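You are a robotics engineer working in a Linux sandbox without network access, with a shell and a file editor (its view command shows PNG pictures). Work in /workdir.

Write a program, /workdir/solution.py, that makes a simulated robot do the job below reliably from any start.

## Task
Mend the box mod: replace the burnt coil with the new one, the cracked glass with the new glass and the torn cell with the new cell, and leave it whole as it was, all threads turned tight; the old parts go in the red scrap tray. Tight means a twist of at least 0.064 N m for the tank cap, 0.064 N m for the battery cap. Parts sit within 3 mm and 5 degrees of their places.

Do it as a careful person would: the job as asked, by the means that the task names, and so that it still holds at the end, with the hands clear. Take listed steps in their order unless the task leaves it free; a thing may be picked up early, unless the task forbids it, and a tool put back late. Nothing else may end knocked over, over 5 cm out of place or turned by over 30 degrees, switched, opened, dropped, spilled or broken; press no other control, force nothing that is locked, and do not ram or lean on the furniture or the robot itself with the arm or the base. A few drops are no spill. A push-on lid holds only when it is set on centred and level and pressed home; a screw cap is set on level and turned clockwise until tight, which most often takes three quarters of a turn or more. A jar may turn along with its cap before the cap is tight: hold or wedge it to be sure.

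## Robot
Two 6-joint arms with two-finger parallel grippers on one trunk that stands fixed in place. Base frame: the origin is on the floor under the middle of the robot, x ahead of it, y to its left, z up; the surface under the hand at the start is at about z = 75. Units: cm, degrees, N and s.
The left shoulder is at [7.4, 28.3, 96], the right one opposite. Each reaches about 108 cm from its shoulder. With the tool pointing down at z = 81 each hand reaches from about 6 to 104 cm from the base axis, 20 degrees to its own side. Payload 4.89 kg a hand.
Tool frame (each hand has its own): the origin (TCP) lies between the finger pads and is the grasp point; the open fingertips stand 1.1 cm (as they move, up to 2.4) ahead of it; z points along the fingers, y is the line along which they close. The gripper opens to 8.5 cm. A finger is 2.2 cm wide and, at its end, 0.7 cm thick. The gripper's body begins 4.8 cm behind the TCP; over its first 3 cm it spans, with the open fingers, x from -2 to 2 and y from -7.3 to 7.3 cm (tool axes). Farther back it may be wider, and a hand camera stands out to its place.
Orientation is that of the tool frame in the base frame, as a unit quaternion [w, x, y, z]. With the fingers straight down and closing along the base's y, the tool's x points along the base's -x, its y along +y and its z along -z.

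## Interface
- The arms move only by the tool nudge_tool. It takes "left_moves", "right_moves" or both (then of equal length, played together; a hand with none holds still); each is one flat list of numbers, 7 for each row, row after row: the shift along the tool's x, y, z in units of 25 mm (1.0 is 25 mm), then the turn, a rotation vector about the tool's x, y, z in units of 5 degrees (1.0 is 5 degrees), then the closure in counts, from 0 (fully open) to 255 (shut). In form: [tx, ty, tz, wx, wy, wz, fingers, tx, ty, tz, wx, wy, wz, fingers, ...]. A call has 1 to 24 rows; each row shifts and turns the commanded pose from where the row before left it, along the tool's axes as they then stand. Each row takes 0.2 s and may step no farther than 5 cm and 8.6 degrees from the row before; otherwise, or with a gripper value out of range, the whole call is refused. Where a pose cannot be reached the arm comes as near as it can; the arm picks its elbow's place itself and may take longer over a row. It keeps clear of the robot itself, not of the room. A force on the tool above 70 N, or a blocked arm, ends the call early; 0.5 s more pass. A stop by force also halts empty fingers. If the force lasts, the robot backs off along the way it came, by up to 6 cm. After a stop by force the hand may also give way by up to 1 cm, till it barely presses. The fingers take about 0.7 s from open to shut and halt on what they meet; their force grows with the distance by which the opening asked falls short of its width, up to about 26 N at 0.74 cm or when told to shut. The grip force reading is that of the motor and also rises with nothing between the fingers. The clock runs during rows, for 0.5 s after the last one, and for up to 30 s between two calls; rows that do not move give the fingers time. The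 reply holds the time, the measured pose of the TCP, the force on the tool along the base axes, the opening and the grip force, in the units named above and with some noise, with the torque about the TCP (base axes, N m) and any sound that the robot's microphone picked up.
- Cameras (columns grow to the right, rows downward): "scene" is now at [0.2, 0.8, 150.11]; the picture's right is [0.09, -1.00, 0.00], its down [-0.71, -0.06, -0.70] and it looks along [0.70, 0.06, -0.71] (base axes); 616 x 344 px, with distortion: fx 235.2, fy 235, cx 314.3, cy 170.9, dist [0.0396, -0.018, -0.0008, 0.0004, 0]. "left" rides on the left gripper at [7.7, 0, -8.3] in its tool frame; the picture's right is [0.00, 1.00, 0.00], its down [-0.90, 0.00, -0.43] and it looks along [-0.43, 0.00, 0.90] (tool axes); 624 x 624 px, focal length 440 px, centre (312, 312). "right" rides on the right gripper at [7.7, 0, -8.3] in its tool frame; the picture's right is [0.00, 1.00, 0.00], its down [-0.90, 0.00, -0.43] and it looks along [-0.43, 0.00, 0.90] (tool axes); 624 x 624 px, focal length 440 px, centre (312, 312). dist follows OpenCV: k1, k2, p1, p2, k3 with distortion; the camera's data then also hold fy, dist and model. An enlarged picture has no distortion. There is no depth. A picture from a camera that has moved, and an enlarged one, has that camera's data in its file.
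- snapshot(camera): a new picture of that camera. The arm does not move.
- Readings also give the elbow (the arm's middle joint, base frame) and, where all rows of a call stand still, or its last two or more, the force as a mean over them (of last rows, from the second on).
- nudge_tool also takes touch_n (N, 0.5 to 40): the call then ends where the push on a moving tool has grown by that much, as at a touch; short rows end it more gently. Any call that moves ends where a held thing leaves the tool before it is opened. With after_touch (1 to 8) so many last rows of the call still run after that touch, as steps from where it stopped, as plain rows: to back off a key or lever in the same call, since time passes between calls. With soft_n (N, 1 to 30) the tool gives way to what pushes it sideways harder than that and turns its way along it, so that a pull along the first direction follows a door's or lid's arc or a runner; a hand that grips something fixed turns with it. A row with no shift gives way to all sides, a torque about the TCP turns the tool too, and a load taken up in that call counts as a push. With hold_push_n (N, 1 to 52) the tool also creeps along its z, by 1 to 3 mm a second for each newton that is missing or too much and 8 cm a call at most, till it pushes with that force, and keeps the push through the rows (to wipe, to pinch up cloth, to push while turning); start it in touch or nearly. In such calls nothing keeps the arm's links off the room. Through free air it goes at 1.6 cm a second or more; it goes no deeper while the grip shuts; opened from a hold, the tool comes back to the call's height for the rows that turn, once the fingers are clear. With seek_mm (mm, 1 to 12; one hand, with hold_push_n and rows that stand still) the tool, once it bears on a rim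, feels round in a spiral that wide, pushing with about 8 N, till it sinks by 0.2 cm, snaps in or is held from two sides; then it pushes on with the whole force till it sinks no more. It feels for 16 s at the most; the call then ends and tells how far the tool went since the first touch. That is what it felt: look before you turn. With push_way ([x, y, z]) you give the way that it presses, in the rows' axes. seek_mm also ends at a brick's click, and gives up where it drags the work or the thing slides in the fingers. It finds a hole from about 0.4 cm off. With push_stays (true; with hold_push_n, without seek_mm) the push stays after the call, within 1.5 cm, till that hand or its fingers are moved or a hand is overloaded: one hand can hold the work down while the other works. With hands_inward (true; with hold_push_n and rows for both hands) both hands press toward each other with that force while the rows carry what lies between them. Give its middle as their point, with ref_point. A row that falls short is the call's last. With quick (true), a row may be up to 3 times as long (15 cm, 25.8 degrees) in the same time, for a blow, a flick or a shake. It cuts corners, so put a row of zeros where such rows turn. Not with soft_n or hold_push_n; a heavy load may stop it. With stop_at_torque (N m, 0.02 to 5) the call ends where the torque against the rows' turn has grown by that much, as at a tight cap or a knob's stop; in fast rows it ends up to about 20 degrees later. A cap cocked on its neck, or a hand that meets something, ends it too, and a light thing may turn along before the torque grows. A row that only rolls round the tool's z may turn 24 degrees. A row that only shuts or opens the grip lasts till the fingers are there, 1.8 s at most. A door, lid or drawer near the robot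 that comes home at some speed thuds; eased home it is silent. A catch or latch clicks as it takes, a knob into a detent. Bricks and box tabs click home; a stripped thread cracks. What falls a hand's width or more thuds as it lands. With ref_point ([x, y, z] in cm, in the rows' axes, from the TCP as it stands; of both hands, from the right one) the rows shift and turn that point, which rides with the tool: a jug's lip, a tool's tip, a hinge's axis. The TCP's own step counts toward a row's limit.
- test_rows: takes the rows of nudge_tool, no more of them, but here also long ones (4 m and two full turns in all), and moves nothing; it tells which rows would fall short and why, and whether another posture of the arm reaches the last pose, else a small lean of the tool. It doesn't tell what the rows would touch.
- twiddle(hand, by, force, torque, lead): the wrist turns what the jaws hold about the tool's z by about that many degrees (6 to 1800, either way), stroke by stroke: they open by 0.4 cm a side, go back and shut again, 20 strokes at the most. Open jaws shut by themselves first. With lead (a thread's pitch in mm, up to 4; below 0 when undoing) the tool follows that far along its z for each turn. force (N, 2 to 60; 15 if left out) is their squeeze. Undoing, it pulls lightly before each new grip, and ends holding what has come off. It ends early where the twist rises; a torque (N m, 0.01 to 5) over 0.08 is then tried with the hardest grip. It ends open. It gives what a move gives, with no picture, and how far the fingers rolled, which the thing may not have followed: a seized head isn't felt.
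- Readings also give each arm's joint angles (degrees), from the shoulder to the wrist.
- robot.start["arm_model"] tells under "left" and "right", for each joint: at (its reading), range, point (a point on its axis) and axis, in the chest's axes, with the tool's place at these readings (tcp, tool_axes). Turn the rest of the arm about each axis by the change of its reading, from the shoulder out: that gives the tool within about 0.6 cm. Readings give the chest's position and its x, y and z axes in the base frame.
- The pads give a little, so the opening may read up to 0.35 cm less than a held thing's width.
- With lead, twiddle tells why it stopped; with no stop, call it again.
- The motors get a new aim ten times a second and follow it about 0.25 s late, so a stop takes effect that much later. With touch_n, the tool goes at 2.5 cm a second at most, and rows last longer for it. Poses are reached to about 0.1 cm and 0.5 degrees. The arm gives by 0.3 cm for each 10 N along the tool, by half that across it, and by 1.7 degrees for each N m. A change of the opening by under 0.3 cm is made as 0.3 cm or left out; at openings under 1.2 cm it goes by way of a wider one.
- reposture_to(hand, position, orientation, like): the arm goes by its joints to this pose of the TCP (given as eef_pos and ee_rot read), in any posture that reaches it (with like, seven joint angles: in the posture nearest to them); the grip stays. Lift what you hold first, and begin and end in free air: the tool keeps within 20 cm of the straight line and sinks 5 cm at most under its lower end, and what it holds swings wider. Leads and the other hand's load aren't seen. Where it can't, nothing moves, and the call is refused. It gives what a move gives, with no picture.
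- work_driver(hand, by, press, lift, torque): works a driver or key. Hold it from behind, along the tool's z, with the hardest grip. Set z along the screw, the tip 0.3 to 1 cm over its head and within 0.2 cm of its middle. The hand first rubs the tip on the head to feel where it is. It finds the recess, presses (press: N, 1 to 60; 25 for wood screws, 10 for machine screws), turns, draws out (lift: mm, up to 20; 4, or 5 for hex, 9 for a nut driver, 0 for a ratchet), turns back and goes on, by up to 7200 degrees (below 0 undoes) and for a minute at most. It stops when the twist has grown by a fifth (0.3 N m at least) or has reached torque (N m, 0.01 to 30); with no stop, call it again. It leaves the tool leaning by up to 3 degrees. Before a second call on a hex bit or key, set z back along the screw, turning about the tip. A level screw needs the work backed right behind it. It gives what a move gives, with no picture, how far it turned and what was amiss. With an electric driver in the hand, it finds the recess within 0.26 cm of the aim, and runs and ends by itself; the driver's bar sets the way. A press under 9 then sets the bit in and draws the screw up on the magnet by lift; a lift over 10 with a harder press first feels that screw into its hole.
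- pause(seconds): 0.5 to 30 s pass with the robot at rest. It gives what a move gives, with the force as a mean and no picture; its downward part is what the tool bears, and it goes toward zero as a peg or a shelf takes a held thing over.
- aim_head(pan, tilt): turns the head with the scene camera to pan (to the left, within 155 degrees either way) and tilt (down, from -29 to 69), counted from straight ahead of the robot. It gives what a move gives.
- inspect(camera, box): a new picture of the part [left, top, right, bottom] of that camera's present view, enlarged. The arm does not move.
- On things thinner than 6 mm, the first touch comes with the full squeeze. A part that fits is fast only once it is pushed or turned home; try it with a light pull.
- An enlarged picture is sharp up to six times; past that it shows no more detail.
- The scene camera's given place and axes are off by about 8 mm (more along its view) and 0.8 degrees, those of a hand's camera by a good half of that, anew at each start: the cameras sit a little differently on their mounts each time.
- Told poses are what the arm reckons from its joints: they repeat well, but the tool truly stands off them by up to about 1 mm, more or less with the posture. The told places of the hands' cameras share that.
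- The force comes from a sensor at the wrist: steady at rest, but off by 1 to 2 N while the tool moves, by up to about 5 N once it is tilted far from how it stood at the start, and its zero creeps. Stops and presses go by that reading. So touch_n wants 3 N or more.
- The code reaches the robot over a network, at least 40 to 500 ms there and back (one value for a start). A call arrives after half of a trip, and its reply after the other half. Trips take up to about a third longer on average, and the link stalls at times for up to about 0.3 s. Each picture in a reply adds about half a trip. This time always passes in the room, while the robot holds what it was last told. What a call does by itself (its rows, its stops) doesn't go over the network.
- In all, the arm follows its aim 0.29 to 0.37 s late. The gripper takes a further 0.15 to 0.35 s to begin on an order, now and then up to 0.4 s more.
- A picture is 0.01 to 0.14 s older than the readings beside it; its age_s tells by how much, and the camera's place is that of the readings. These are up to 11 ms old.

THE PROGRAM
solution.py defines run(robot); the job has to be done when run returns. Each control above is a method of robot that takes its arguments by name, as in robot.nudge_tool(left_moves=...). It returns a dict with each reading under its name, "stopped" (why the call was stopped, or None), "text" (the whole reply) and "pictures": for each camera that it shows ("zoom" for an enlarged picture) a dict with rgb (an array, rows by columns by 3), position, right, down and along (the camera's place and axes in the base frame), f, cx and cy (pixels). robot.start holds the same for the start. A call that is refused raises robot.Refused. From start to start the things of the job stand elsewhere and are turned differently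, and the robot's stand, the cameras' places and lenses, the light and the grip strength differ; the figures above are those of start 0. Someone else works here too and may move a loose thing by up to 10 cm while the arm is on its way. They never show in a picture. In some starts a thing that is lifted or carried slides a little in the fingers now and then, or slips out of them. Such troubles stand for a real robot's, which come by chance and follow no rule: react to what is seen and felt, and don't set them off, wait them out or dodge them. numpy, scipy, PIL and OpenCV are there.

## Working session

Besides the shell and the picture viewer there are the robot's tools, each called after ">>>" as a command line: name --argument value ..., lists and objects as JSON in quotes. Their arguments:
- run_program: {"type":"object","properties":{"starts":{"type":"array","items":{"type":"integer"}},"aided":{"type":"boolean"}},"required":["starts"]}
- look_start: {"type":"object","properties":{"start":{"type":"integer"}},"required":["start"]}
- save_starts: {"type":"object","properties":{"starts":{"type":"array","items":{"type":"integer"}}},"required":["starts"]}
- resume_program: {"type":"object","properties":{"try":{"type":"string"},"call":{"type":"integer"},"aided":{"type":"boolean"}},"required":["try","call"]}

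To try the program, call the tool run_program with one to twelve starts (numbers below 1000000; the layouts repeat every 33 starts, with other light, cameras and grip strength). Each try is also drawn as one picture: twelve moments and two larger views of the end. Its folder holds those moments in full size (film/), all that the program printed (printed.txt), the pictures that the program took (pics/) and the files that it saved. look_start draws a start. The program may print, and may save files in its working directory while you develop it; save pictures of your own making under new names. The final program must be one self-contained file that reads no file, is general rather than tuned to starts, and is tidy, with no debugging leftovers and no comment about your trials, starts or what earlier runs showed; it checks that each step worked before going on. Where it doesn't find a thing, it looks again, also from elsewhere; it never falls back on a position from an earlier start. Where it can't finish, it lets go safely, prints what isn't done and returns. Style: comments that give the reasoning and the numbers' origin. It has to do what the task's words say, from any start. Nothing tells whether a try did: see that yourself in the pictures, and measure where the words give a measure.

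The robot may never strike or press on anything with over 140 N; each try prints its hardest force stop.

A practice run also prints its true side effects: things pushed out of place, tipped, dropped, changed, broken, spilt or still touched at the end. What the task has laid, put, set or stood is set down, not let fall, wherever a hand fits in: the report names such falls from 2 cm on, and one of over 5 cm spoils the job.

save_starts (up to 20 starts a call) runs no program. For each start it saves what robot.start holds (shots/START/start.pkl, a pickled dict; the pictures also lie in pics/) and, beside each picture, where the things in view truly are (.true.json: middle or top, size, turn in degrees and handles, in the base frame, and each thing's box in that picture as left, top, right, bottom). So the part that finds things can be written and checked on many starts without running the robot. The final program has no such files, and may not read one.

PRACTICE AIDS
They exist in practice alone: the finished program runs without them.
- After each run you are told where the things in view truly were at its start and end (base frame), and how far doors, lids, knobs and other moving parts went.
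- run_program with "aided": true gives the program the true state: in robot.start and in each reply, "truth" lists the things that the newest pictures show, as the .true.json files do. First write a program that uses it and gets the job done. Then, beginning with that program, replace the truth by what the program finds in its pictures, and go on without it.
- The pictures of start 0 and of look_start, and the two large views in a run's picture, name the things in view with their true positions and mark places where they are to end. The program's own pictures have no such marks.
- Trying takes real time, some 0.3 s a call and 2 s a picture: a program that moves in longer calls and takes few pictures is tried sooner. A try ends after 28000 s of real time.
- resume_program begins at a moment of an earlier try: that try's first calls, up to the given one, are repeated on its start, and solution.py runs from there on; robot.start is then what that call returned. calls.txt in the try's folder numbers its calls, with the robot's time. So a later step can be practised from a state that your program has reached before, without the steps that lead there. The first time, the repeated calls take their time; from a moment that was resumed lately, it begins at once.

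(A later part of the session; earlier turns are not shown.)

>>> run_program --starts '[11,12,13,14,15,18,19,34]' --aided true

```text
start 11: the program ran to its end; ended at 1057 s after 555 calls; force stops 0; side effects: none; picture: runs/029_start11/film.png
truly, at the start (base frame, cm): new glass middle [89.7, 6.2, 76.7], turned -116.0 degrees; new cell middle [76.6, 1.1, 75.9], turned -93.0 degrees; new coil middle [79.4, 11.9, 75.6], turned -141.0 degrees; tank cap middle [84.8, -10.3, 88.0], turned -90.0 degrees; battery cap middle [84.8, -14.1, 84.5], turned -90.0 degrees; cracked glass middle [84.8, -10.3, 85.9], turned -90.0 degrees; scrap tray top [85.8, -34.1, 75.7], turned -89.0 degrees; red scrap tray middle [85.8, -34.1, 76.5], turned -89.0 degrees
truly, at the end (base frame, cm): new glass middle [84.8, -10.2, 85.9], turned -44.0 degrees; new cell middle [84.8, -14.2, 81.8], turned -120.0 degrees; new coil middle [84.8, -10.3, 85.2], turned -98.0 degrees; tank cap middle [84.8, -10.3, 88.0], turned -135.0 degrees; battery cap middle [74.3, -16.3, 76.4], turned -127.0 degrees; burnt coil middle [85.8, -35.4, 77.0], turned -90.0 degrees; cracked glass middle [85.9, -38.4, 77.1], turned -89.0 degrees; torn cell middle [85.6, -31.3, 76.6], turned -105.0 degrees; scrap tray top [85.8, -34.1, 75.7], turned -89.0 degrees
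truly, parts that move: 12 V socket switch turns from -12 (shut) to 12 (open) degrees: -12 at the start, -12 to -12 on the way, -12 at the end; outlet B switch turns from -12 (shut) to 12 (open) degrees: -12 at the start, -12 to -12 on the way, -12 at the end; puff tester's pump knob slides from 0 (shut) to 78 (open) mm: -0 at the start, -0 to -0 on the way, -0 at the end; blister cover turns from 0 (shut) to 120 (open) degrees: -0 at the start, -0 to -0 on the way, -0 at the end
drop new coil [-9. 19. 10.]
Trying again: the new coil is not in the fingers.
The tank cap is tight: 0.23 N m after 722 degrees.
drop battery cap [-9. -5. 16.]
Trying again: the battery cap is not in the fingers.
drop torn cell [-13.  -6.  15.]
Trying again: the torn cell is not in the fingers.
drop new cell [-11.  11.  11.]
Trying again: the new cell is not in the fingers.
Trying again: the battery cap is not as it was.
Stopped: no hand can get at the battery cap. Not done: screw on the battery cap, check the cracked glass in the tray, check the burnt coil in the tray, check the torn cell in the tray.
calls 555 pictures 93 time 1057 cpu 90 wall 514

start 12: the program ran to its end; ended at 1691 s after 741 calls; force stops 0; side effects: charging lead was pushed out of place; picture: runs/029_start12/film.png
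truly, at the start (base frame, cm): new glass middle [90.5, 18.8, 76.7], turned 32.0 degrees; new cell middle [79.0, 20.1, 78.2], turned 107.0 degrees; new coil middle [81.1, 27.5, 75.9], turned 86.0 degrees; tank cap middle [84.8, 9.7, 88.0], turned -90.0 degrees; battery cap middle [84.8, 5.9, 84.5], turned -90.0 degrees; cracked glass middle [84.8, 9.7, 85.9], turned -90.0 degrees; scrap tray top [92.0, -14.8, 75.7], turned -87.0 degrees; red scrap tray middle [92.0, -14.8, 76.5], turned -87.0 degrees
truly, at the end (base frame, cm): new glass middle [84.8, 9.6, 85.9], turned 107.0 degrees; new cell middle [84.9, 5.9, 81.8], turned -163.0 degrees; new coil middle [84.8, 9.7, 85.2], turned 151.0 degrees; tank cap middle [84.8, 9.7, 88.0], turned -56.0 degrees; battery cap middle [61.4, -6.3, 76.1], turned -84.0 degrees; cracked glass middle [91.9, -19.2, 77.1], turned -135.0 degrees; torn cell middle [91.8, -12.0, 76.6], turned 135.0 degrees; scrap tray top [92.0, -14.8, 75.7], turned -87.0 degrees
truly, parts that move: puff tester's pump knob slides from 0 (shut) to 78 (open) mm: -0 at the start, -0 to -0 on the way, -0 at the end; battery test key slides from 0 (shut) to 2 (open) mm: -0 at the start, -0 to -0 on the way, -0 at the end; blister cover turns from 0 (shut) to 120 (open) degrees: -0 at the start, -0 to -0 on the way, -0 at the end; near tobacco pack's tray slides from 0 (shut) to 78 (open) mm: 0 at the start, 0 to 0 on the way, 0 at the end; adapter's folding pins turns from 0 (shut) to 90 (open) degrees: 0 at the start, 0 to 0 on the way, 0 at the end
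drop burnt coil [-16.  -5.  13.]
Trying again: the burnt coil is not in the fingers.
drop new coil [-14.   8.  11.]
Trying again: the new coil is not in the fingers.
Trying again: the new coil is not as it was.
The tank cap is tight: 0.24 N m after 720 degrees.
drop battery cap [-2. -3. 16.]
Trying again: the battery cap is not in the fingers.
drop torn cell [-14.  -8.   9.]
Trying again: the torn cell is not in the fingers.
Trying again: the battery cap is not as it was.
Trying again: the battery cap is not in the fingers.
Trying again: the battery cap is not in the fingers.
Trying again: the battery cap is not in the fingers.
Trying again: the battery cap is not in the fingers.
Stopped: no hand can get at the battery cap. Not done: screw on the battery cap, check the cracked glass in the tray, check the burnt coil in the tray, check the torn cell in the tray.
calls 741 pictures 132 time 1691 cpu 146 wall 740

start 13: the program ran to its end; ended at 1558 s after 867 calls; force stops 0; side effects: glass cracked was dropped, not set down; picture: runs/029_start13/film.png
truly, at the start (base frame, cm): new glass middle [84.1, 9.6, 76.7], turned 14.0 degrees; new cell middle [74.1, 22.1, 78.2], turned 106.0 degrees; new coil middle [85.6, 22.2, 75.9], turned 114.0 degrees; tank cap middle [79.8, -0.3, 88.0], turned -90.0 degrees; battery cap middle [79.8, -4.1, 84.5], turned -90.0 degrees; cracked glass middle [79.8, -0.3, 85.9], turned -90.0 degrees; scrap tray top [84.6, -21.2, 75.7], turned -108.0 degrees; box mod middle [79.8, -2.2, 80.5], turned -90.0 degrees; red scrap tray middle [84.6, -21.2, 76.5], turned -108.0 degrees; service cradle middle [79.8, -2.2, 77.0], turned -90.0 degrees; new parts holder middle [79.8, 17.0, 76.3], turned -90.0 degrees
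truly, at the end (base frame, cm): new glass middle [84.1, 9.6, 76.7], turned 14.0 degrees; new cell middle [74.1, 22.1, 78.2], turned 106.0 degrees; new coil middle [85.6, 22.2, 75.9], turned 114.0 degrees; tank cap middle [65.7, -10.1, 76.9], turned 156.0 degrees; battery cap middle [79.8, -4.1, 84.5], turned -90.0 degrees; cracked glass middle [78.0, -7.4, 80.1], turned -94.0 degrees; scrap tray top [84.6, -21.2, 75.7], turned -108.0 degrees
truly, parts that move: 12 V socket switch turns from -12 (shut) to 12 (open) degrees: -12 at the start, -12 to -12 on the way, -12 at the end; puff tester's pump knob slides from 0 (shut) to 78 (open) mm: -0 at the start, -0 to -0 on the way, -0 at the end; blister cover turns from 0 (shut) to 120 (open) degrees: -0 at the start, -0 to -0 on the way, -0 at the end; near tobacco pack's tray slides from 0 (shut) to 78 (open) mm: 0 at the start, 0 to 0 on the way, 0 at the end; kit box right flap turns from 0 (shut) to 100 (open) degrees: 14 at the start, 14 to 14 on the way, 14 at the end; adapter's folding pins turns from 0 (shut) to 90 (open) degrees: 0 at the start, 0 to 0 on the way, 0 at the end
drop cracked glass [ 1. -5. 16.]
Trying again: the cracked glass is not in the fingers.
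Trying again: the cracked glass is not as it was.
Trying again: the cracked glass is not as it was.
Trying again: the cracked glass is not as it was.
Trying again: the cracked glass is not as it was.
Trying again: the cracked glass is not as it was.
Trying again: the cracked glass is not as it was.
Trying again: the cracked glass is not as it was.
Trying again: the cracked glass is not as it was.
Trying again: the cracked glass is not as it was.
Trying again: the cracked glass is not in the fingers.
Trying again: the cracked glass is not as it was.
Stopped: too many tries with the cracked glass. Not done: scrap the cracked glass, scrap the burnt coil, fit the new coil, fit the new glass, screw on the tank cap, take off the battery cap, scrap the torn cell, fit the new cell, screw on the battery cap, check the cracked glass in the tray, check the burnt coil in the tray, check the torn cell in the tray.
calls 867 pictures 253 time 1558 cpu 302 wall 874

start 14: the program ran to its end; ended at 941 s after 440 calls; force stops 0; side effects: none; picture: runs/029_start14/film.png
truly, at the start (base frame, cm): new glass middle [92.1, -2.1, 76.5], turned 56.0 degrees; new cell middle [79.7, 7.4, 78.2], turned 80.0 degrees; new coil middle [83.7, 15.9, 75.9], turned -150.0 degrees; tank cap middle [84.8, -10.3, 88.0], turned -90.0 degrees; battery cap middle [84.8, -14.1, 84.5], turned -90.0 degrees; cracked glass middle [84.8, -10.3, 85.9], turned -90.0 degrees; scrap tray top [92.1, -31.2, 75.7], turned -97.0 degrees
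truly, at the end (base frame, cm): new glass middle [84.7, -10.3, 85.9], turned -103.0 degrees; new cell middle [79.7, 7.4, 78.2], turned 80.0 degrees; new coil middle [84.8, -10.3, 85.2], turned 105.0 degrees; tank cap middle [84.8, -10.3, 88.0], turned -120.0 degrees; battery cap middle [66.8, -20.3, 76.1], turned -151.0 degrees; burnt coil middle [92.0, -32.5, 77.0], turned -90.0 degrees; cracked glass middle [91.4, -35.5, 77.1], turned -89.0 degrees; torn cell middle [86.1, -21.4, 77.9], turned 58.0 degrees; scrap tray top [92.1, -31.2, 75.7], turned -97.0 degrees
truly, parts that move: 12 V socket switch turns from -12 (shut) to 12 (open) degrees: -12 at the start, -12 to -12 on the way, -12 at the end; outlet B switch turns from -12 (shut) to 12 (open) degrees: -12 at the start, -12 to -12 on the way, -12 at the end; puff tester's pump knob slides from 0 (shut) to 78 (open) mm: -0 at the start, -0 to -0 on the way, -0 at the end; blister cover turns from 0 (shut) to 120 (open) degrees: -0 at the start, -0 to -0 on the way, -0 at the end
drop tank cap [-16.  -7.  16.]
Trying again: the tank cap is not in the fingers.
Trying again: the new coil is not in the fingers.
Trying again: the right hand was stopped on its way.
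drop new glass [-0.  9. 11.]
Trying again: the new glass is not in the fingers.
The tank cap is tight: 0.36 N m after 721 degrees.
drop torn cell [ -1. -10.  11.]
Trying again: the torn cell is not in the fingers.
Stopped: no hand can get at the torn cell. Not done: scrap the torn cell, fit the new cell, screw on the battery cap, check the cracked glass in the tray, check the burnt coil in the tray, check the torn cell in the tray.
calls 440 pictures 67 time 941 cpu 57 wall 402

start 15: the program ran to its end; ended at 1264 s after 729 calls; force stops 0; side effects: none; picture: runs/029_start15/film.png
truly, at the start (base frame, cm): new glass middle [85.3, 19.3, 76.7], turned 51.0 degrees; new cell middle [74.4, 13.0, 78.2], turned -130.0 degrees; new coil middle [74.1, 3.3, 75.6], turned 138.0 degrees; tank cap middle [79.8, -5.3, 88.0], turned -90.0 degrees; battery cap middle [79.8, -9.1, 84.5], turned -90.0 degrees; cracked glass middle [79.8, -5.3, 85.9], turned -90.0 degrees; scrap tray top [86.4, -26.9, 75.7], turned -78.0 degrees; new parts holder middle [79.8, 12.0, 76.3], turned -90.0 degrees; box mod middle [79.8, -7.2, 80.5], turned -90.0 degrees
truly, at the end (base frame, cm): new glass middle [79.9, -5.3, 85.9], turned 136.0 degrees; new cell middle [79.8, -9.2, 81.8], turned -49.0 degrees; new coil middle [79.8, -5.3, 85.2], turned -107.0 degrees; tank cap middle [79.8, -5.3, 88.0], turned -35.0 degrees; battery cap middle [79.8, -9.1, 84.5], turned -63.0 degrees; burnt coil middle [86.7, -28.2, 77.0], turned -105.0 degrees; cracked glass middle [87.3, -31.1, 77.1], turned -91.0 degrees; torn cell middle [85.7, -23.8, 76.6], turned 135.0 degrees; scrap tray top [86.4, -26.9, 75.7], turned -78.0 degrees
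truly, parts that move: 12 V socket switch turns from -12 (shut) to 12 (open) degrees: -12 at the start, -12 to -12 on the way, -12 at the end; outlet B switch turns from -12 (shut) to 12 (open) degrees: -12 at the start, -12 to -12 on the way, -12 at the end; puff tester's pump knob slides from 0 (shut) to 78 (open) mm: -0 at the start, -0 to -0 on the way, -0 at the end; blister cover turns from 0 (shut) to 120 (open) degrees: -0 at the start, -0 to -0 on the way, -0 at the end; near tobacco pack's tray slides from 0 (shut) to 78 (open) mm: 0 at the start, 0 to 0 on the way, 0 at the end
Trying again: the new coil is not as it was.
drop tank cap [-1.  1. 17.]
Trying again: the tank cap is not in the fingers.
The tank cap is tight: 0.19 N m after 721 degrees.
drop new cell [-11.   6.  21.]
Trying again: the new cell is not in the fingers.
The battery cap is tight: 0.17 N m after 721 degrees.
The mod is mended.
calls 729 pictures 109 time 1264 cpu 93 wall 618

start 18: the program ran to its end; ended at 1389 s after 640 calls; force stops 0; side effects: none; picture: runs/029_start18/film.png
truly, at the start (base frame, cm): new glass middle [84.3, 0.9, 76.4], turned -152.0 degrees; new cell middle [84.1, 12.2, 78.2], turned 135.0 degrees; new coil middle [95.0, 11.4, 75.9], turned -155.0 degrees; tank cap middle [89.8, -10.3, 88.0], turned -90.0 degrees; battery cap middle [89.8, -14.1, 84.5], turned -90.0 degrees; cracked glass middle [89.8, -10.3, 85.9], turned -90.0 degrees; scrap tray top [93.2, -33.9, 75.7], turned -106.0 degrees
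truly, at the end (base frame, cm): new glass middle [89.9, -10.3, 85.9], turned 55.0 degrees; new cell middle [89.7, -14.1, 81.8], turned -172.0 degrees; new coil middle [89.8, -10.3, 85.2], turned -121.0 degrees; tank cap middle [89.8, -10.3, 88.0], turned -136.0 degrees; battery cap middle [89.8, -14.1, 84.5], turned -81.0 degrees; burnt coil middle [92.8, -35.1, 77.0], turned -91.0 degrees; cracked glass middle [91.9, -38.0, 77.1], turned -105.0 degrees; torn cell middle [93.2, -31.2, 76.6], turned -75.0 degrees; scrap tray top [93.2, -33.9, 75.7], turned -106.0 degrees
truly, parts that move: puff tester's pump knob slides from 0 (shut) to 78 (open) mm: -0 at the start, -0 to -0 on the way, -0 at the end; blister cover turns from 0 (shut) to 120 (open) degrees: -0 at the start, -0 to -0 on the way, -0 at the end; 12 V socket switch turns from -12 (shut) to 12 (open) degrees: -12 at the start, -12 to -12 on the way, -12 at the end; outlet B switch turns from -12 (shut) to 12 (open) degrees: -12 at the start, -12 to -12 on the way, -12 at the end
Trying again: the new coil is not as it was.
drop new glass [-1.  2. 16.]
Trying again: the new glass is not in the fingers.
Trying again: the new glass is not as it was.
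The tank cap is tight: 0.19 N m after 724 degrees.
drop battery cap [-18.  -4.  15.]
Trying again: the battery cap is not in the fingers.
drop new cell [-12.  11.  13.]
Trying again: the new cell is not in the fingers.
Trying again: the battery cap is not as it was.
The battery cap is tight: 0.22 N m after 719 degrees.
The mod is mended.
calls 640 pictures 95 time 1388 cpu 81 wall 592

start 19: the program ran to its end; ended at 781 s after 371 calls; force stops 0; side effects: none; picture: runs/029_start19/film.png
truly, at the start (base frame, cm): new glass middle [74.5, 14.8, 76.4], turned -76.0 degrees; new cell middle [74.7, 26.5, 78.2], turned 86.0 degrees; new coil middle [80.7, 13.0, 75.9], turned 161.0 degrees; tank cap middle [79.8, 4.7, 88.0], turned -90.0 degrees; battery cap middle [79.8, 0.9, 84.5], turned -90.0 degrees; cracked glass middle [79.8, 4.7, 85.9], turned -90.0 degrees; scrap tray top [83.7, -16.0, 75.7], turned -116.0 degrees; new parts holder middle [82.4, 24.1, 76.3], turned -83.0 degrees; box mod middle [79.8, 2.8, 80.5], turned -90.0 degrees
truly, at the end (base frame, cm): new glass middle [74.5, 14.8, 76.4], turned -76.0 degrees; new cell middle [74.7, 26.5, 78.2], turned 86.0 degrees; new coil middle [74.0, 7.0, 76.3], turned -5.0 degrees; tank cap middle [65.8, -5.2, 76.9], turned 179.0 degrees; battery cap middle [79.8, 0.9, 84.5], turned -90.0 degrees; cracked glass middle [81.7, -19.8, 77.1], turned -105.0 degrees; scrap tray top [83.7, -16.0, 75.7], turned -116.0 degrees
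truly, parts that move: puff tester's pump knob slides from 0 (shut) to 78 (open) mm: -0 at the start, -0 to -0 on the way, -0 at the end; blister cover turns from 0 (shut) to 120 (open) degrees: -0 at the start, -0 to -0 on the way, -0 at the end; 12 V socket switch turns from -12 (shut) to 12 (open) degrees: -12 at the start, -12 to -12 on the way, -12 at the end; adapter's folding pins turns from 0 (shut) to 90 (open) degrees: 0 at the start, 0 to 0 on the way, 0 at the end; kit box right flap turns from 0 (shut) to 100 (open) degrees: 14 at the start, 14 to 14 on the way, 14 at the end; puff tester's seal slides from 0 (shut) to 2 (open) mm: -0 at the start, -0 to -0 on the way, -0 at the end
drop new coil [-5.  4. 13.]
Trying again: the new coil is not in the fingers.
Trying again: the new coil is not as it was.
Trying again: the new coil is not as it was.
Stopped: the new coil was not found. Not done: fit the new coil, fit the new glass, screw on the tank cap, take off the battery cap, scrap the torn cell, fit the new cell, screw on the battery cap, check the cracked glass in the tray, check the burnt coil in the tray, check the torn cell in the tray.
calls 371 pictures 93 time 781 cpu 85 wall 385

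start 34: the program ran to its end; ended at 1177 s after 661 calls; force stops 0; side effects: glass cracked was dropped, not set down; picture: runs/029_start34/film.png
truly, at the start (base frame, cm): new glass middle [77.0, 10.9, 76.6], turned -1.0 degrees; new cell middle [73.9, 30.2, 78.2], turned 28.0 degrees; new coil middle [85.7, 22.1, 75.9], turned -107.0 degrees; tank cap middle [79.8, 4.7, 88.0], turned -90.0 degrees; battery cap middle [79.8, 0.9, 84.5], turned -90.0 degrees; cracked glass middle [79.8, 4.7, 85.9], turned -90.0 degrees; scrap tray top [81.6, -15.4, 75.7], turned -90.0 degrees; new parts holder middle [79.8, 22.0, 76.3], turned -90.0 degrees; red scrap tray middle [81.6, -15.4, 76.5], turned -90.0 degrees; box mod middle [79.8, 2.8, 80.5], turned -90.0 degrees
truly, at the end (base frame, cm): new glass middle [79.8, 4.7, 85.9], turned 11.0 degrees; new cell middle [79.8, 0.8, 81.8], turned 123.0 degrees; new coil middle [79.8, 4.7, 85.2], turned -81.0 degrees; tank cap middle [79.8, 4.7, 88.0], turned 25.0 degrees; battery cap middle [79.8, 0.9, 84.5], turned -78.0 degrees; burnt coil middle [81.6, -16.7, 77.0], turned -91.0 degrees; cracked glass middle [81.3, -19.9, 77.1], turned -90.0 degrees; torn cell middle [81.2, -12.1, 76.6], turned 120.0 degrees; scrap tray top [81.6, -15.4, 75.7], turned -90.0 degrees
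truly, parts that move: puff tester's pump knob slides from 0 (shut) to 78 (open) mm: -0 at the start, -0 to -0 on the way, -0 at the end; blister cover turns from 0 (shut) to 120 (open) degrees: -0 at the start, -0 to -0 on the way, -0 at the end; 12 V socket switch turns from -12 (shut) to 12 (open) degrees: -12 at the start, -12 to -12 on the way, -12 at the end
drop tank cap [-9. -5. 16.]
Trying again: the tank cap is not in the fingers.
drop cracked glass [  1. -23.  16.]
Trying again: the cracked glass is not in the fingers.
drop new coil [-12.   7.  11.]
Trying again: the new coil is not in the fingers.
The tank cap is tight: 0.19 N m after 722 degrees.
drop torn cell [-20.  -5.  13.]
Trying again: the torn cell is not in the fingers.
Trying again: the new cell is not in the fingers.
Trying again: the battery cap is not as it was.
The battery cap is tight: 0.28 N m after 722 degrees.
The mod is mended.
calls 661 pictures 96 time 1177 cpu 86 wall 557
```

```bash
cd /workdir && ls && wc -l src/*.py
```

```text
__pycache__
build.sh
dev
last.sh
lg.sh
log.txt
mont.py
pics
runs
shots
solution.py
src
start0
summ.py
    7 src/00_head.py
  160 src/10_geometry.py
  129 src/20_vision.py
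  184 src/30_arm.py
  245 src/40_things.py
  138 src/50_bench.py
  281 src/60_looking.py
  240 src/70_handling.py
  253 src/80_job.py
 1637 total
```

```bash
cd /workdir && cat src/00_head.py src/10_geometry.py src/20_vision.py
```

```text
"""Mends the box mod: a new coil, glass and cell, both caps tight, the old parts in the scrap tray.

The head camera gives the rough layout; all else is measured by fitting outlines of the parts to
enlarged pictures of the hand cameras.  Parts that lie, or that one arm can't carry all the way,
are stood up or handed over on the bare table in front of the mod.  Units: cm, degrees, N, N m.
"""

import itertools

import cv2
import numpy as np
from scipy.spatial.transform import Rotation

X, Y, Z = np.eye(3)


class Trouble(Exception):
    """A step that could not be done; its text says which."""


class Mishap(Trouble):
    """Something is not as it was last seen; the step is tried again from a new look."""


# ---------------------------------------------------------------- geometry

def unit(v):
    return v / np.maximum(np.linalg.norm(v, axis=-1, keepdims=True), 1e-9)


def turn(axis, degrees):
    return Rotation.from_rotvec(np.radians(degrees) * np.asarray(axis, float)).as_matrix()


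def heading(degrees):
    return turn(Z, degrees) @ X


def bearing(v):
    return np.degrees(np.arctan2(v[1], v[0]))


def angle_between(a, b):
    return np.degrees(np.arccos(np.clip(unit(a) @ unit(b), -1, 1)))


def wrap(degrees):
    return (degrees + 180) % 360 - 180


def swing(a, b):
    """Rotation vector, in degrees, of the shortest turn from direction a to direction b."""
    return unit(np.cross(a, b)) * angle_between(a, b)


def flat(v):
    """Length of a vector's level part."""
    return np.hypot(v[0], v[1])


def grid(*axes):
    return np.array(list(itertools.product(*axes)), float)


def downward(yaw, lean=0.0):
    """Fingers down, the camera looking along `yaw`; a positive lean lifts the camera's side."""
    return turn(Z, yaw) @ np.diag([-1.0, 1.0, -1.0]) @ turn(Y, lean)


class Pose:
    def __init__(self, p=(0, 0, 0), R=np.eye(3)):
        self.p, self.R = np.array(p, float), np.array(R, float)
        self.x, self.y, self.z = self.R.T

    def __matmul__(self, other):
        if isinstance(other, Pose):
            return Pose(self @ other.p, self.R @ other.R)
        return np.asarray(other) @ self.R.T + self.p

    def inverse(self):
        return Pose(-self.R.T @ self.p, self.R.T)

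    def shifted(self, d):
        return Pose(self.p + d, self.R)

    def raised(self, height):
        return self.shifted(height * Z)


FLIP = Pose(R=turn(X, 180))
SKIN = 0.012        # rays pass this deep through a solid, so that it doesn't hide its own surface


class Box:
    """A block between two corners, given in the axes of `pose`."""

    def __init__(self, pose, low, high):
        self.pose = pose @ Pose(np.add(low, high) / 2)
        self.half = np.abs(np.subtract(high, low)) / 2

    def excess(self, local):
        return np.abs(local) - self.half

    def distance(self, points):
        """Distance from the surface, below zero inside."""
        q = self.excess((points - self.pose.p) @ self.pose.R)
        return np.linalg.norm(np.maximum(q, 0), axis=-1) + np.minimum(q.max(-1), 0)

    def slabs(self, start, way):
        way = np.where(np.abs(way) < 1e-9, 1e-9, way)
        reach = (self.half - SKIN) / np.abs(way)
        return -start / way - reach, -start / way + reach

    def passage(self, start, way):
        """The multiples of `way` at which rays (in the solid's own axes) go in and come out."""
        near, far = self.slabs(start, way)
        return near.max(-1), far.min(-1)

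    def points(self, spacing):
        local = grid(*(np.linspace(-h, h, int(2 * h / spacing) + 2) for h in self.half))
        return self.pose @ local[(np.abs(local) > self.half - 1e-6).any(1)]


class Drum(Box):
    """A cylinder along the z of `pose`."""

    def __init__(self, pose, low, high, radius):
        super().__init__(pose, (-radius, -radius, low), (radius, radius, high))

    def excess(self, local):
        across = np.hypot(local[..., 0], local[..., 1])
        return np.stack([across, np.abs(local[..., 2])], -1) - self.half[1:]

    def passage(self, start, way):
        near, far = self.slabs(start, way)
        pairs = (way, way), (start, way), (start, start)
        ww, sw, ss = (u[..., 0] * v[..., 0] + u[..., 1] * v[..., 1] for u, v in pairs)
        ww = np.maximum(ww, 1e-12)
        chord = np.sqrt(np.maximum(sw ** 2 - ww * (ss - (self.half[0] - SKIN) ** 2), 0))
        return np.maximum(near[..., 2], (-sw - chord) / ww), np.minimum(far[..., 2], (-sw + chord) / ww)

    def points(self, spacing):
        ends = self.half[2]
        rows = grid(np.radians(np.arange(0, 360, 30)), np.linspace(-ends, ends, int(2 * ends / spacing) + 2))
        return self.pose @ np.c_[self.half[0] * np.cos(rows[:, 0]), self.half[0] * np.sin(rows[:, 0]), rows[:, 1]]


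def hull(solids):
    """Points all over some solids, closer together on the small ones."""
    return np.concatenate([solid.points(0.75 if solid.half.max() < 3.5 else 1.5) for solid in solids])


def clearance(points, solids, enough=10):
    """The least distance between points and solids, up to `enough`."""
    for solid in solids:
        near = np.linalg.norm(points - solid.pose.p, axis=-1) < np.linalg.norm(solid.half) + enough
        enough = solid.distance(points[near]).min(initial=enough)
    return enough


def hidden(points, eye, solids):
    """Which points the solids hide from an eye."""
    result = np.zeros(points.shape[:-1], bool)
    for solid in solids:
        near, far = solid.passage((points - solid.pose.p) @ solid.pose.R, (eye - points) @ solid.pose.R)
        result |= np.maximum(near, 0) < np.minimum(far, 1)
    return result


# ---------------------------------------------------------------- pictures and edge fitting
# A model is a function of the eye's place (in the thing's own axes) that returns the edges seen
# from there as short pieces, an array [piece, point, xyz].  Contrast is averaged along each piece
# before it is judged, so a true edge stands out from the mat's waffle whatever its sign.

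PIECE = 5
CLOSELY = 0.08, 0.05, 0.04, 0.03        # spans for the last fit of a thing already known to a millimetre


def line(a, b, pieces):
    t = np.linspace(0, 1, pieces * PIECE).reshape(pieces, PIECE, 1)
    return np.array(a) * (1 - t) + np.array(b) * t


def circle(z, radius, pieces=16):
    a = np.linspace(0, 2 * np.pi, pieces * PIECE, endpoint=False).reshape(pieces, PIECE)
    return np.stack([radius * np.cos(a), radius * np.sin(a), np.full_like(a, z)], -1)


class View:
    """An undistorted picture with its camera's pose and the solids that stand in its way."""

    def __init__(self, picture, camera, screens=()):
        self.rgb = np.asarray(picture["rgb"], np.float32)
        self.f, self.centre = picture["f"], np.array([picture["cx"], picture["cy"]])
        self.size = np.array(self.rgb.shape[1::-1])
        self.camera, self.screens = camera, list(screens)
        self.cache = {}

    def project(self, points):
        """Pixel indices (column, row); the told centre counts from the first pixel's corner."""
        q = (points - self.camera.p) @ self.camera.R
        return self.centre - 0.5 + self.f * q[..., :2] / np.maximum(q[..., 2:], 1e-3)

    def on_level(self, pixels, z):
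        """Where the rays through these pixels meet the level z."""
        q = (np.asarray(pixels) + 0.5 - self.centre) / self.f
        way = np.concatenate([q, np.ones_like(q[..., :1])], -1) @ self.camera.R.T
        return self.camera.p + way * (z - self.camera.p[2]) / np.minimum(way[..., 2:], -1e-3)

    def scale(self, point):
        """Pixels to the centimetre at a point."""
        return self.f / ((point - self.camera.p) @ self.camera.z)

    def inside(self, pixels, margin=2):
        return ((pixels > margin) & (pixels < self.size - 1 - margin)).all(-1)

    def sample(self, image, pixels):
        count = pixels[..., 0].size
        rows = np.resize(pixels.astype(np.float32), (count // 1024 + 1, 1024, 2))    # remap limits its sides
        values = cv2.remap(image, rows, None, cv2.INTER_LINEAR, borderMode=cv2.BORDER_REPLICATE)
        return values.reshape(rows.shape[0] * 1024, -1)[:count].reshape(*pixels.shape[:-1], -1)

    def blurred(self, sigma):
        if sigma not in self.cache:
            self.cache[sigma] = cv2.GaussianBlur(self.rgb, (0, 0), sigma)
        return self.cache[sigma]

    def visible(self, model, pose):
        """The model's pieces that show in this picture, in the thing's own axes."""
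        pieces = model(pose.inverse() @ self.camera.p)
        points = pose @ pieces
        shown = self.inside(self.project(points)) & ~hidden(points, self.camera.p, self.screens)
        return pieces[shown.all(1)]

    def normals(self, pixels):
        along = unit(np.gradient(pixels, axis=-2))
        return np.stack([-along[..., 1], along[..., 0]], -1)

    def contrast(self, points, blur):
        """How clearly each piece lies on an edge (0 to 1), for a blur in pixels."""
        blur = max(1, round(blur))
        pixels = self.project(points)
        across, image = self.normals(pixels) * blur, self.blurred(blur)
        step = (self.sample(image, pixels + across) - self.sample(image, pixels - across)).mean(-2)
        return np.tanh(np.linalg.norm(step, axis=-1) / 30)

    def nearest_edges(self, points, span):
        """For each piece the offset in pixels to the best edge within span, and its weight."""
        pixels = self.project(points)
        offsets = np.arange(-span - 1, span + 1.1, 0.5)
        lanes = pixels[:, :, None] + self.normals(pixels)[:, :, None] * offsets[:, None]
        profile = self.sample(self.blurred(0.9), lanes).mean(1)
        slope, offsets = np.linalg.norm(profile[:, 2:] - profile[:, :-2], axis=-1), offsets[1:-1]
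        before, here, after = slope[:, :-2], slope[:, 1:-1], slope[:, 2:]
        peaks = np.where((here >= before) & (here > after), here, 0)
        best = np.arange(len(slope)), np.argmax(np.sqrt(peaks) * np.exp(-(offsets[1:-1] / span) ** 2), 1)
        bend = np.minimum(before + after - 2 * here, -1e-6)
        exact = offsets[1:-1] + 0.25 * np.clip((before - after) / bend, -1, 1)
        return exact[best], np.tanh(peaks[best] / 5)


def nudged(pose, step, axes):
    """A pose after a shift (cm) and a turn about its origin (degrees), both along `axes`."""
    return Pose(pose.p + axes @ step[:3], turn(axes @ step[3:], 1) @ pose.R)


def fit_edges(views, model, pose, doubt, spans, axes=np.eye(3)):
    """Draws a model onto the pictures' edges by robust least squares.

    doubt: how far the pose may be off in each of the six ways of nudged(); 0 holds that way.
    spans: how far (cm) edges are sought in each round.
    Returns the pose and the share of the model's pieces that have found an edge."""
    doubt, state, found = np.array(doubt, float), np.zeros(6), 0.0
    for span in spans:
        now = nudged(pose, state * doubt, axes)
        slopes, gaps, weights = [], [], []
        for view in views:
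            pieces = view.visible(model, now)
            if not len(pieces):
                continue
            scale, pixels = view.scale(now.p), view.project(now @ pieces)
            gap, weight = view.nearest_edges(now @ pieces, max(2, round(span * scale)))
            moved = [view.project(nudged(now, 0.01 * way, axes) @ pieces) - pixels for way in np.diag(doubt)]
            slopes.append((np.array(moved) * view.normals(pixels)).sum(-1).mean(-1).T / (0.01 * scale))
            gaps.append(gap / scale)
            weights.append(weight)
        if not gaps:
            break
        slopes, gaps, weights = np.vstack(slopes), np.hstack(gaps), np.hstack(weights)
        noise, step = span / 3, np.zeros(6)
        for _ in range(6):
            trust = weights / (noise ** 2 + (gaps - slopes @ step) ** 2)
            step = np.linalg.solve((slopes.T * trust) @ slopes + np.eye(6), slopes.T @ (trust * gaps) - state)
        state += step
        found = float(np.mean(weights * (np.abs(gaps - slopes @ step) < span * 0.6)))
    return nudged(pose, state * doubt, axes), found
```

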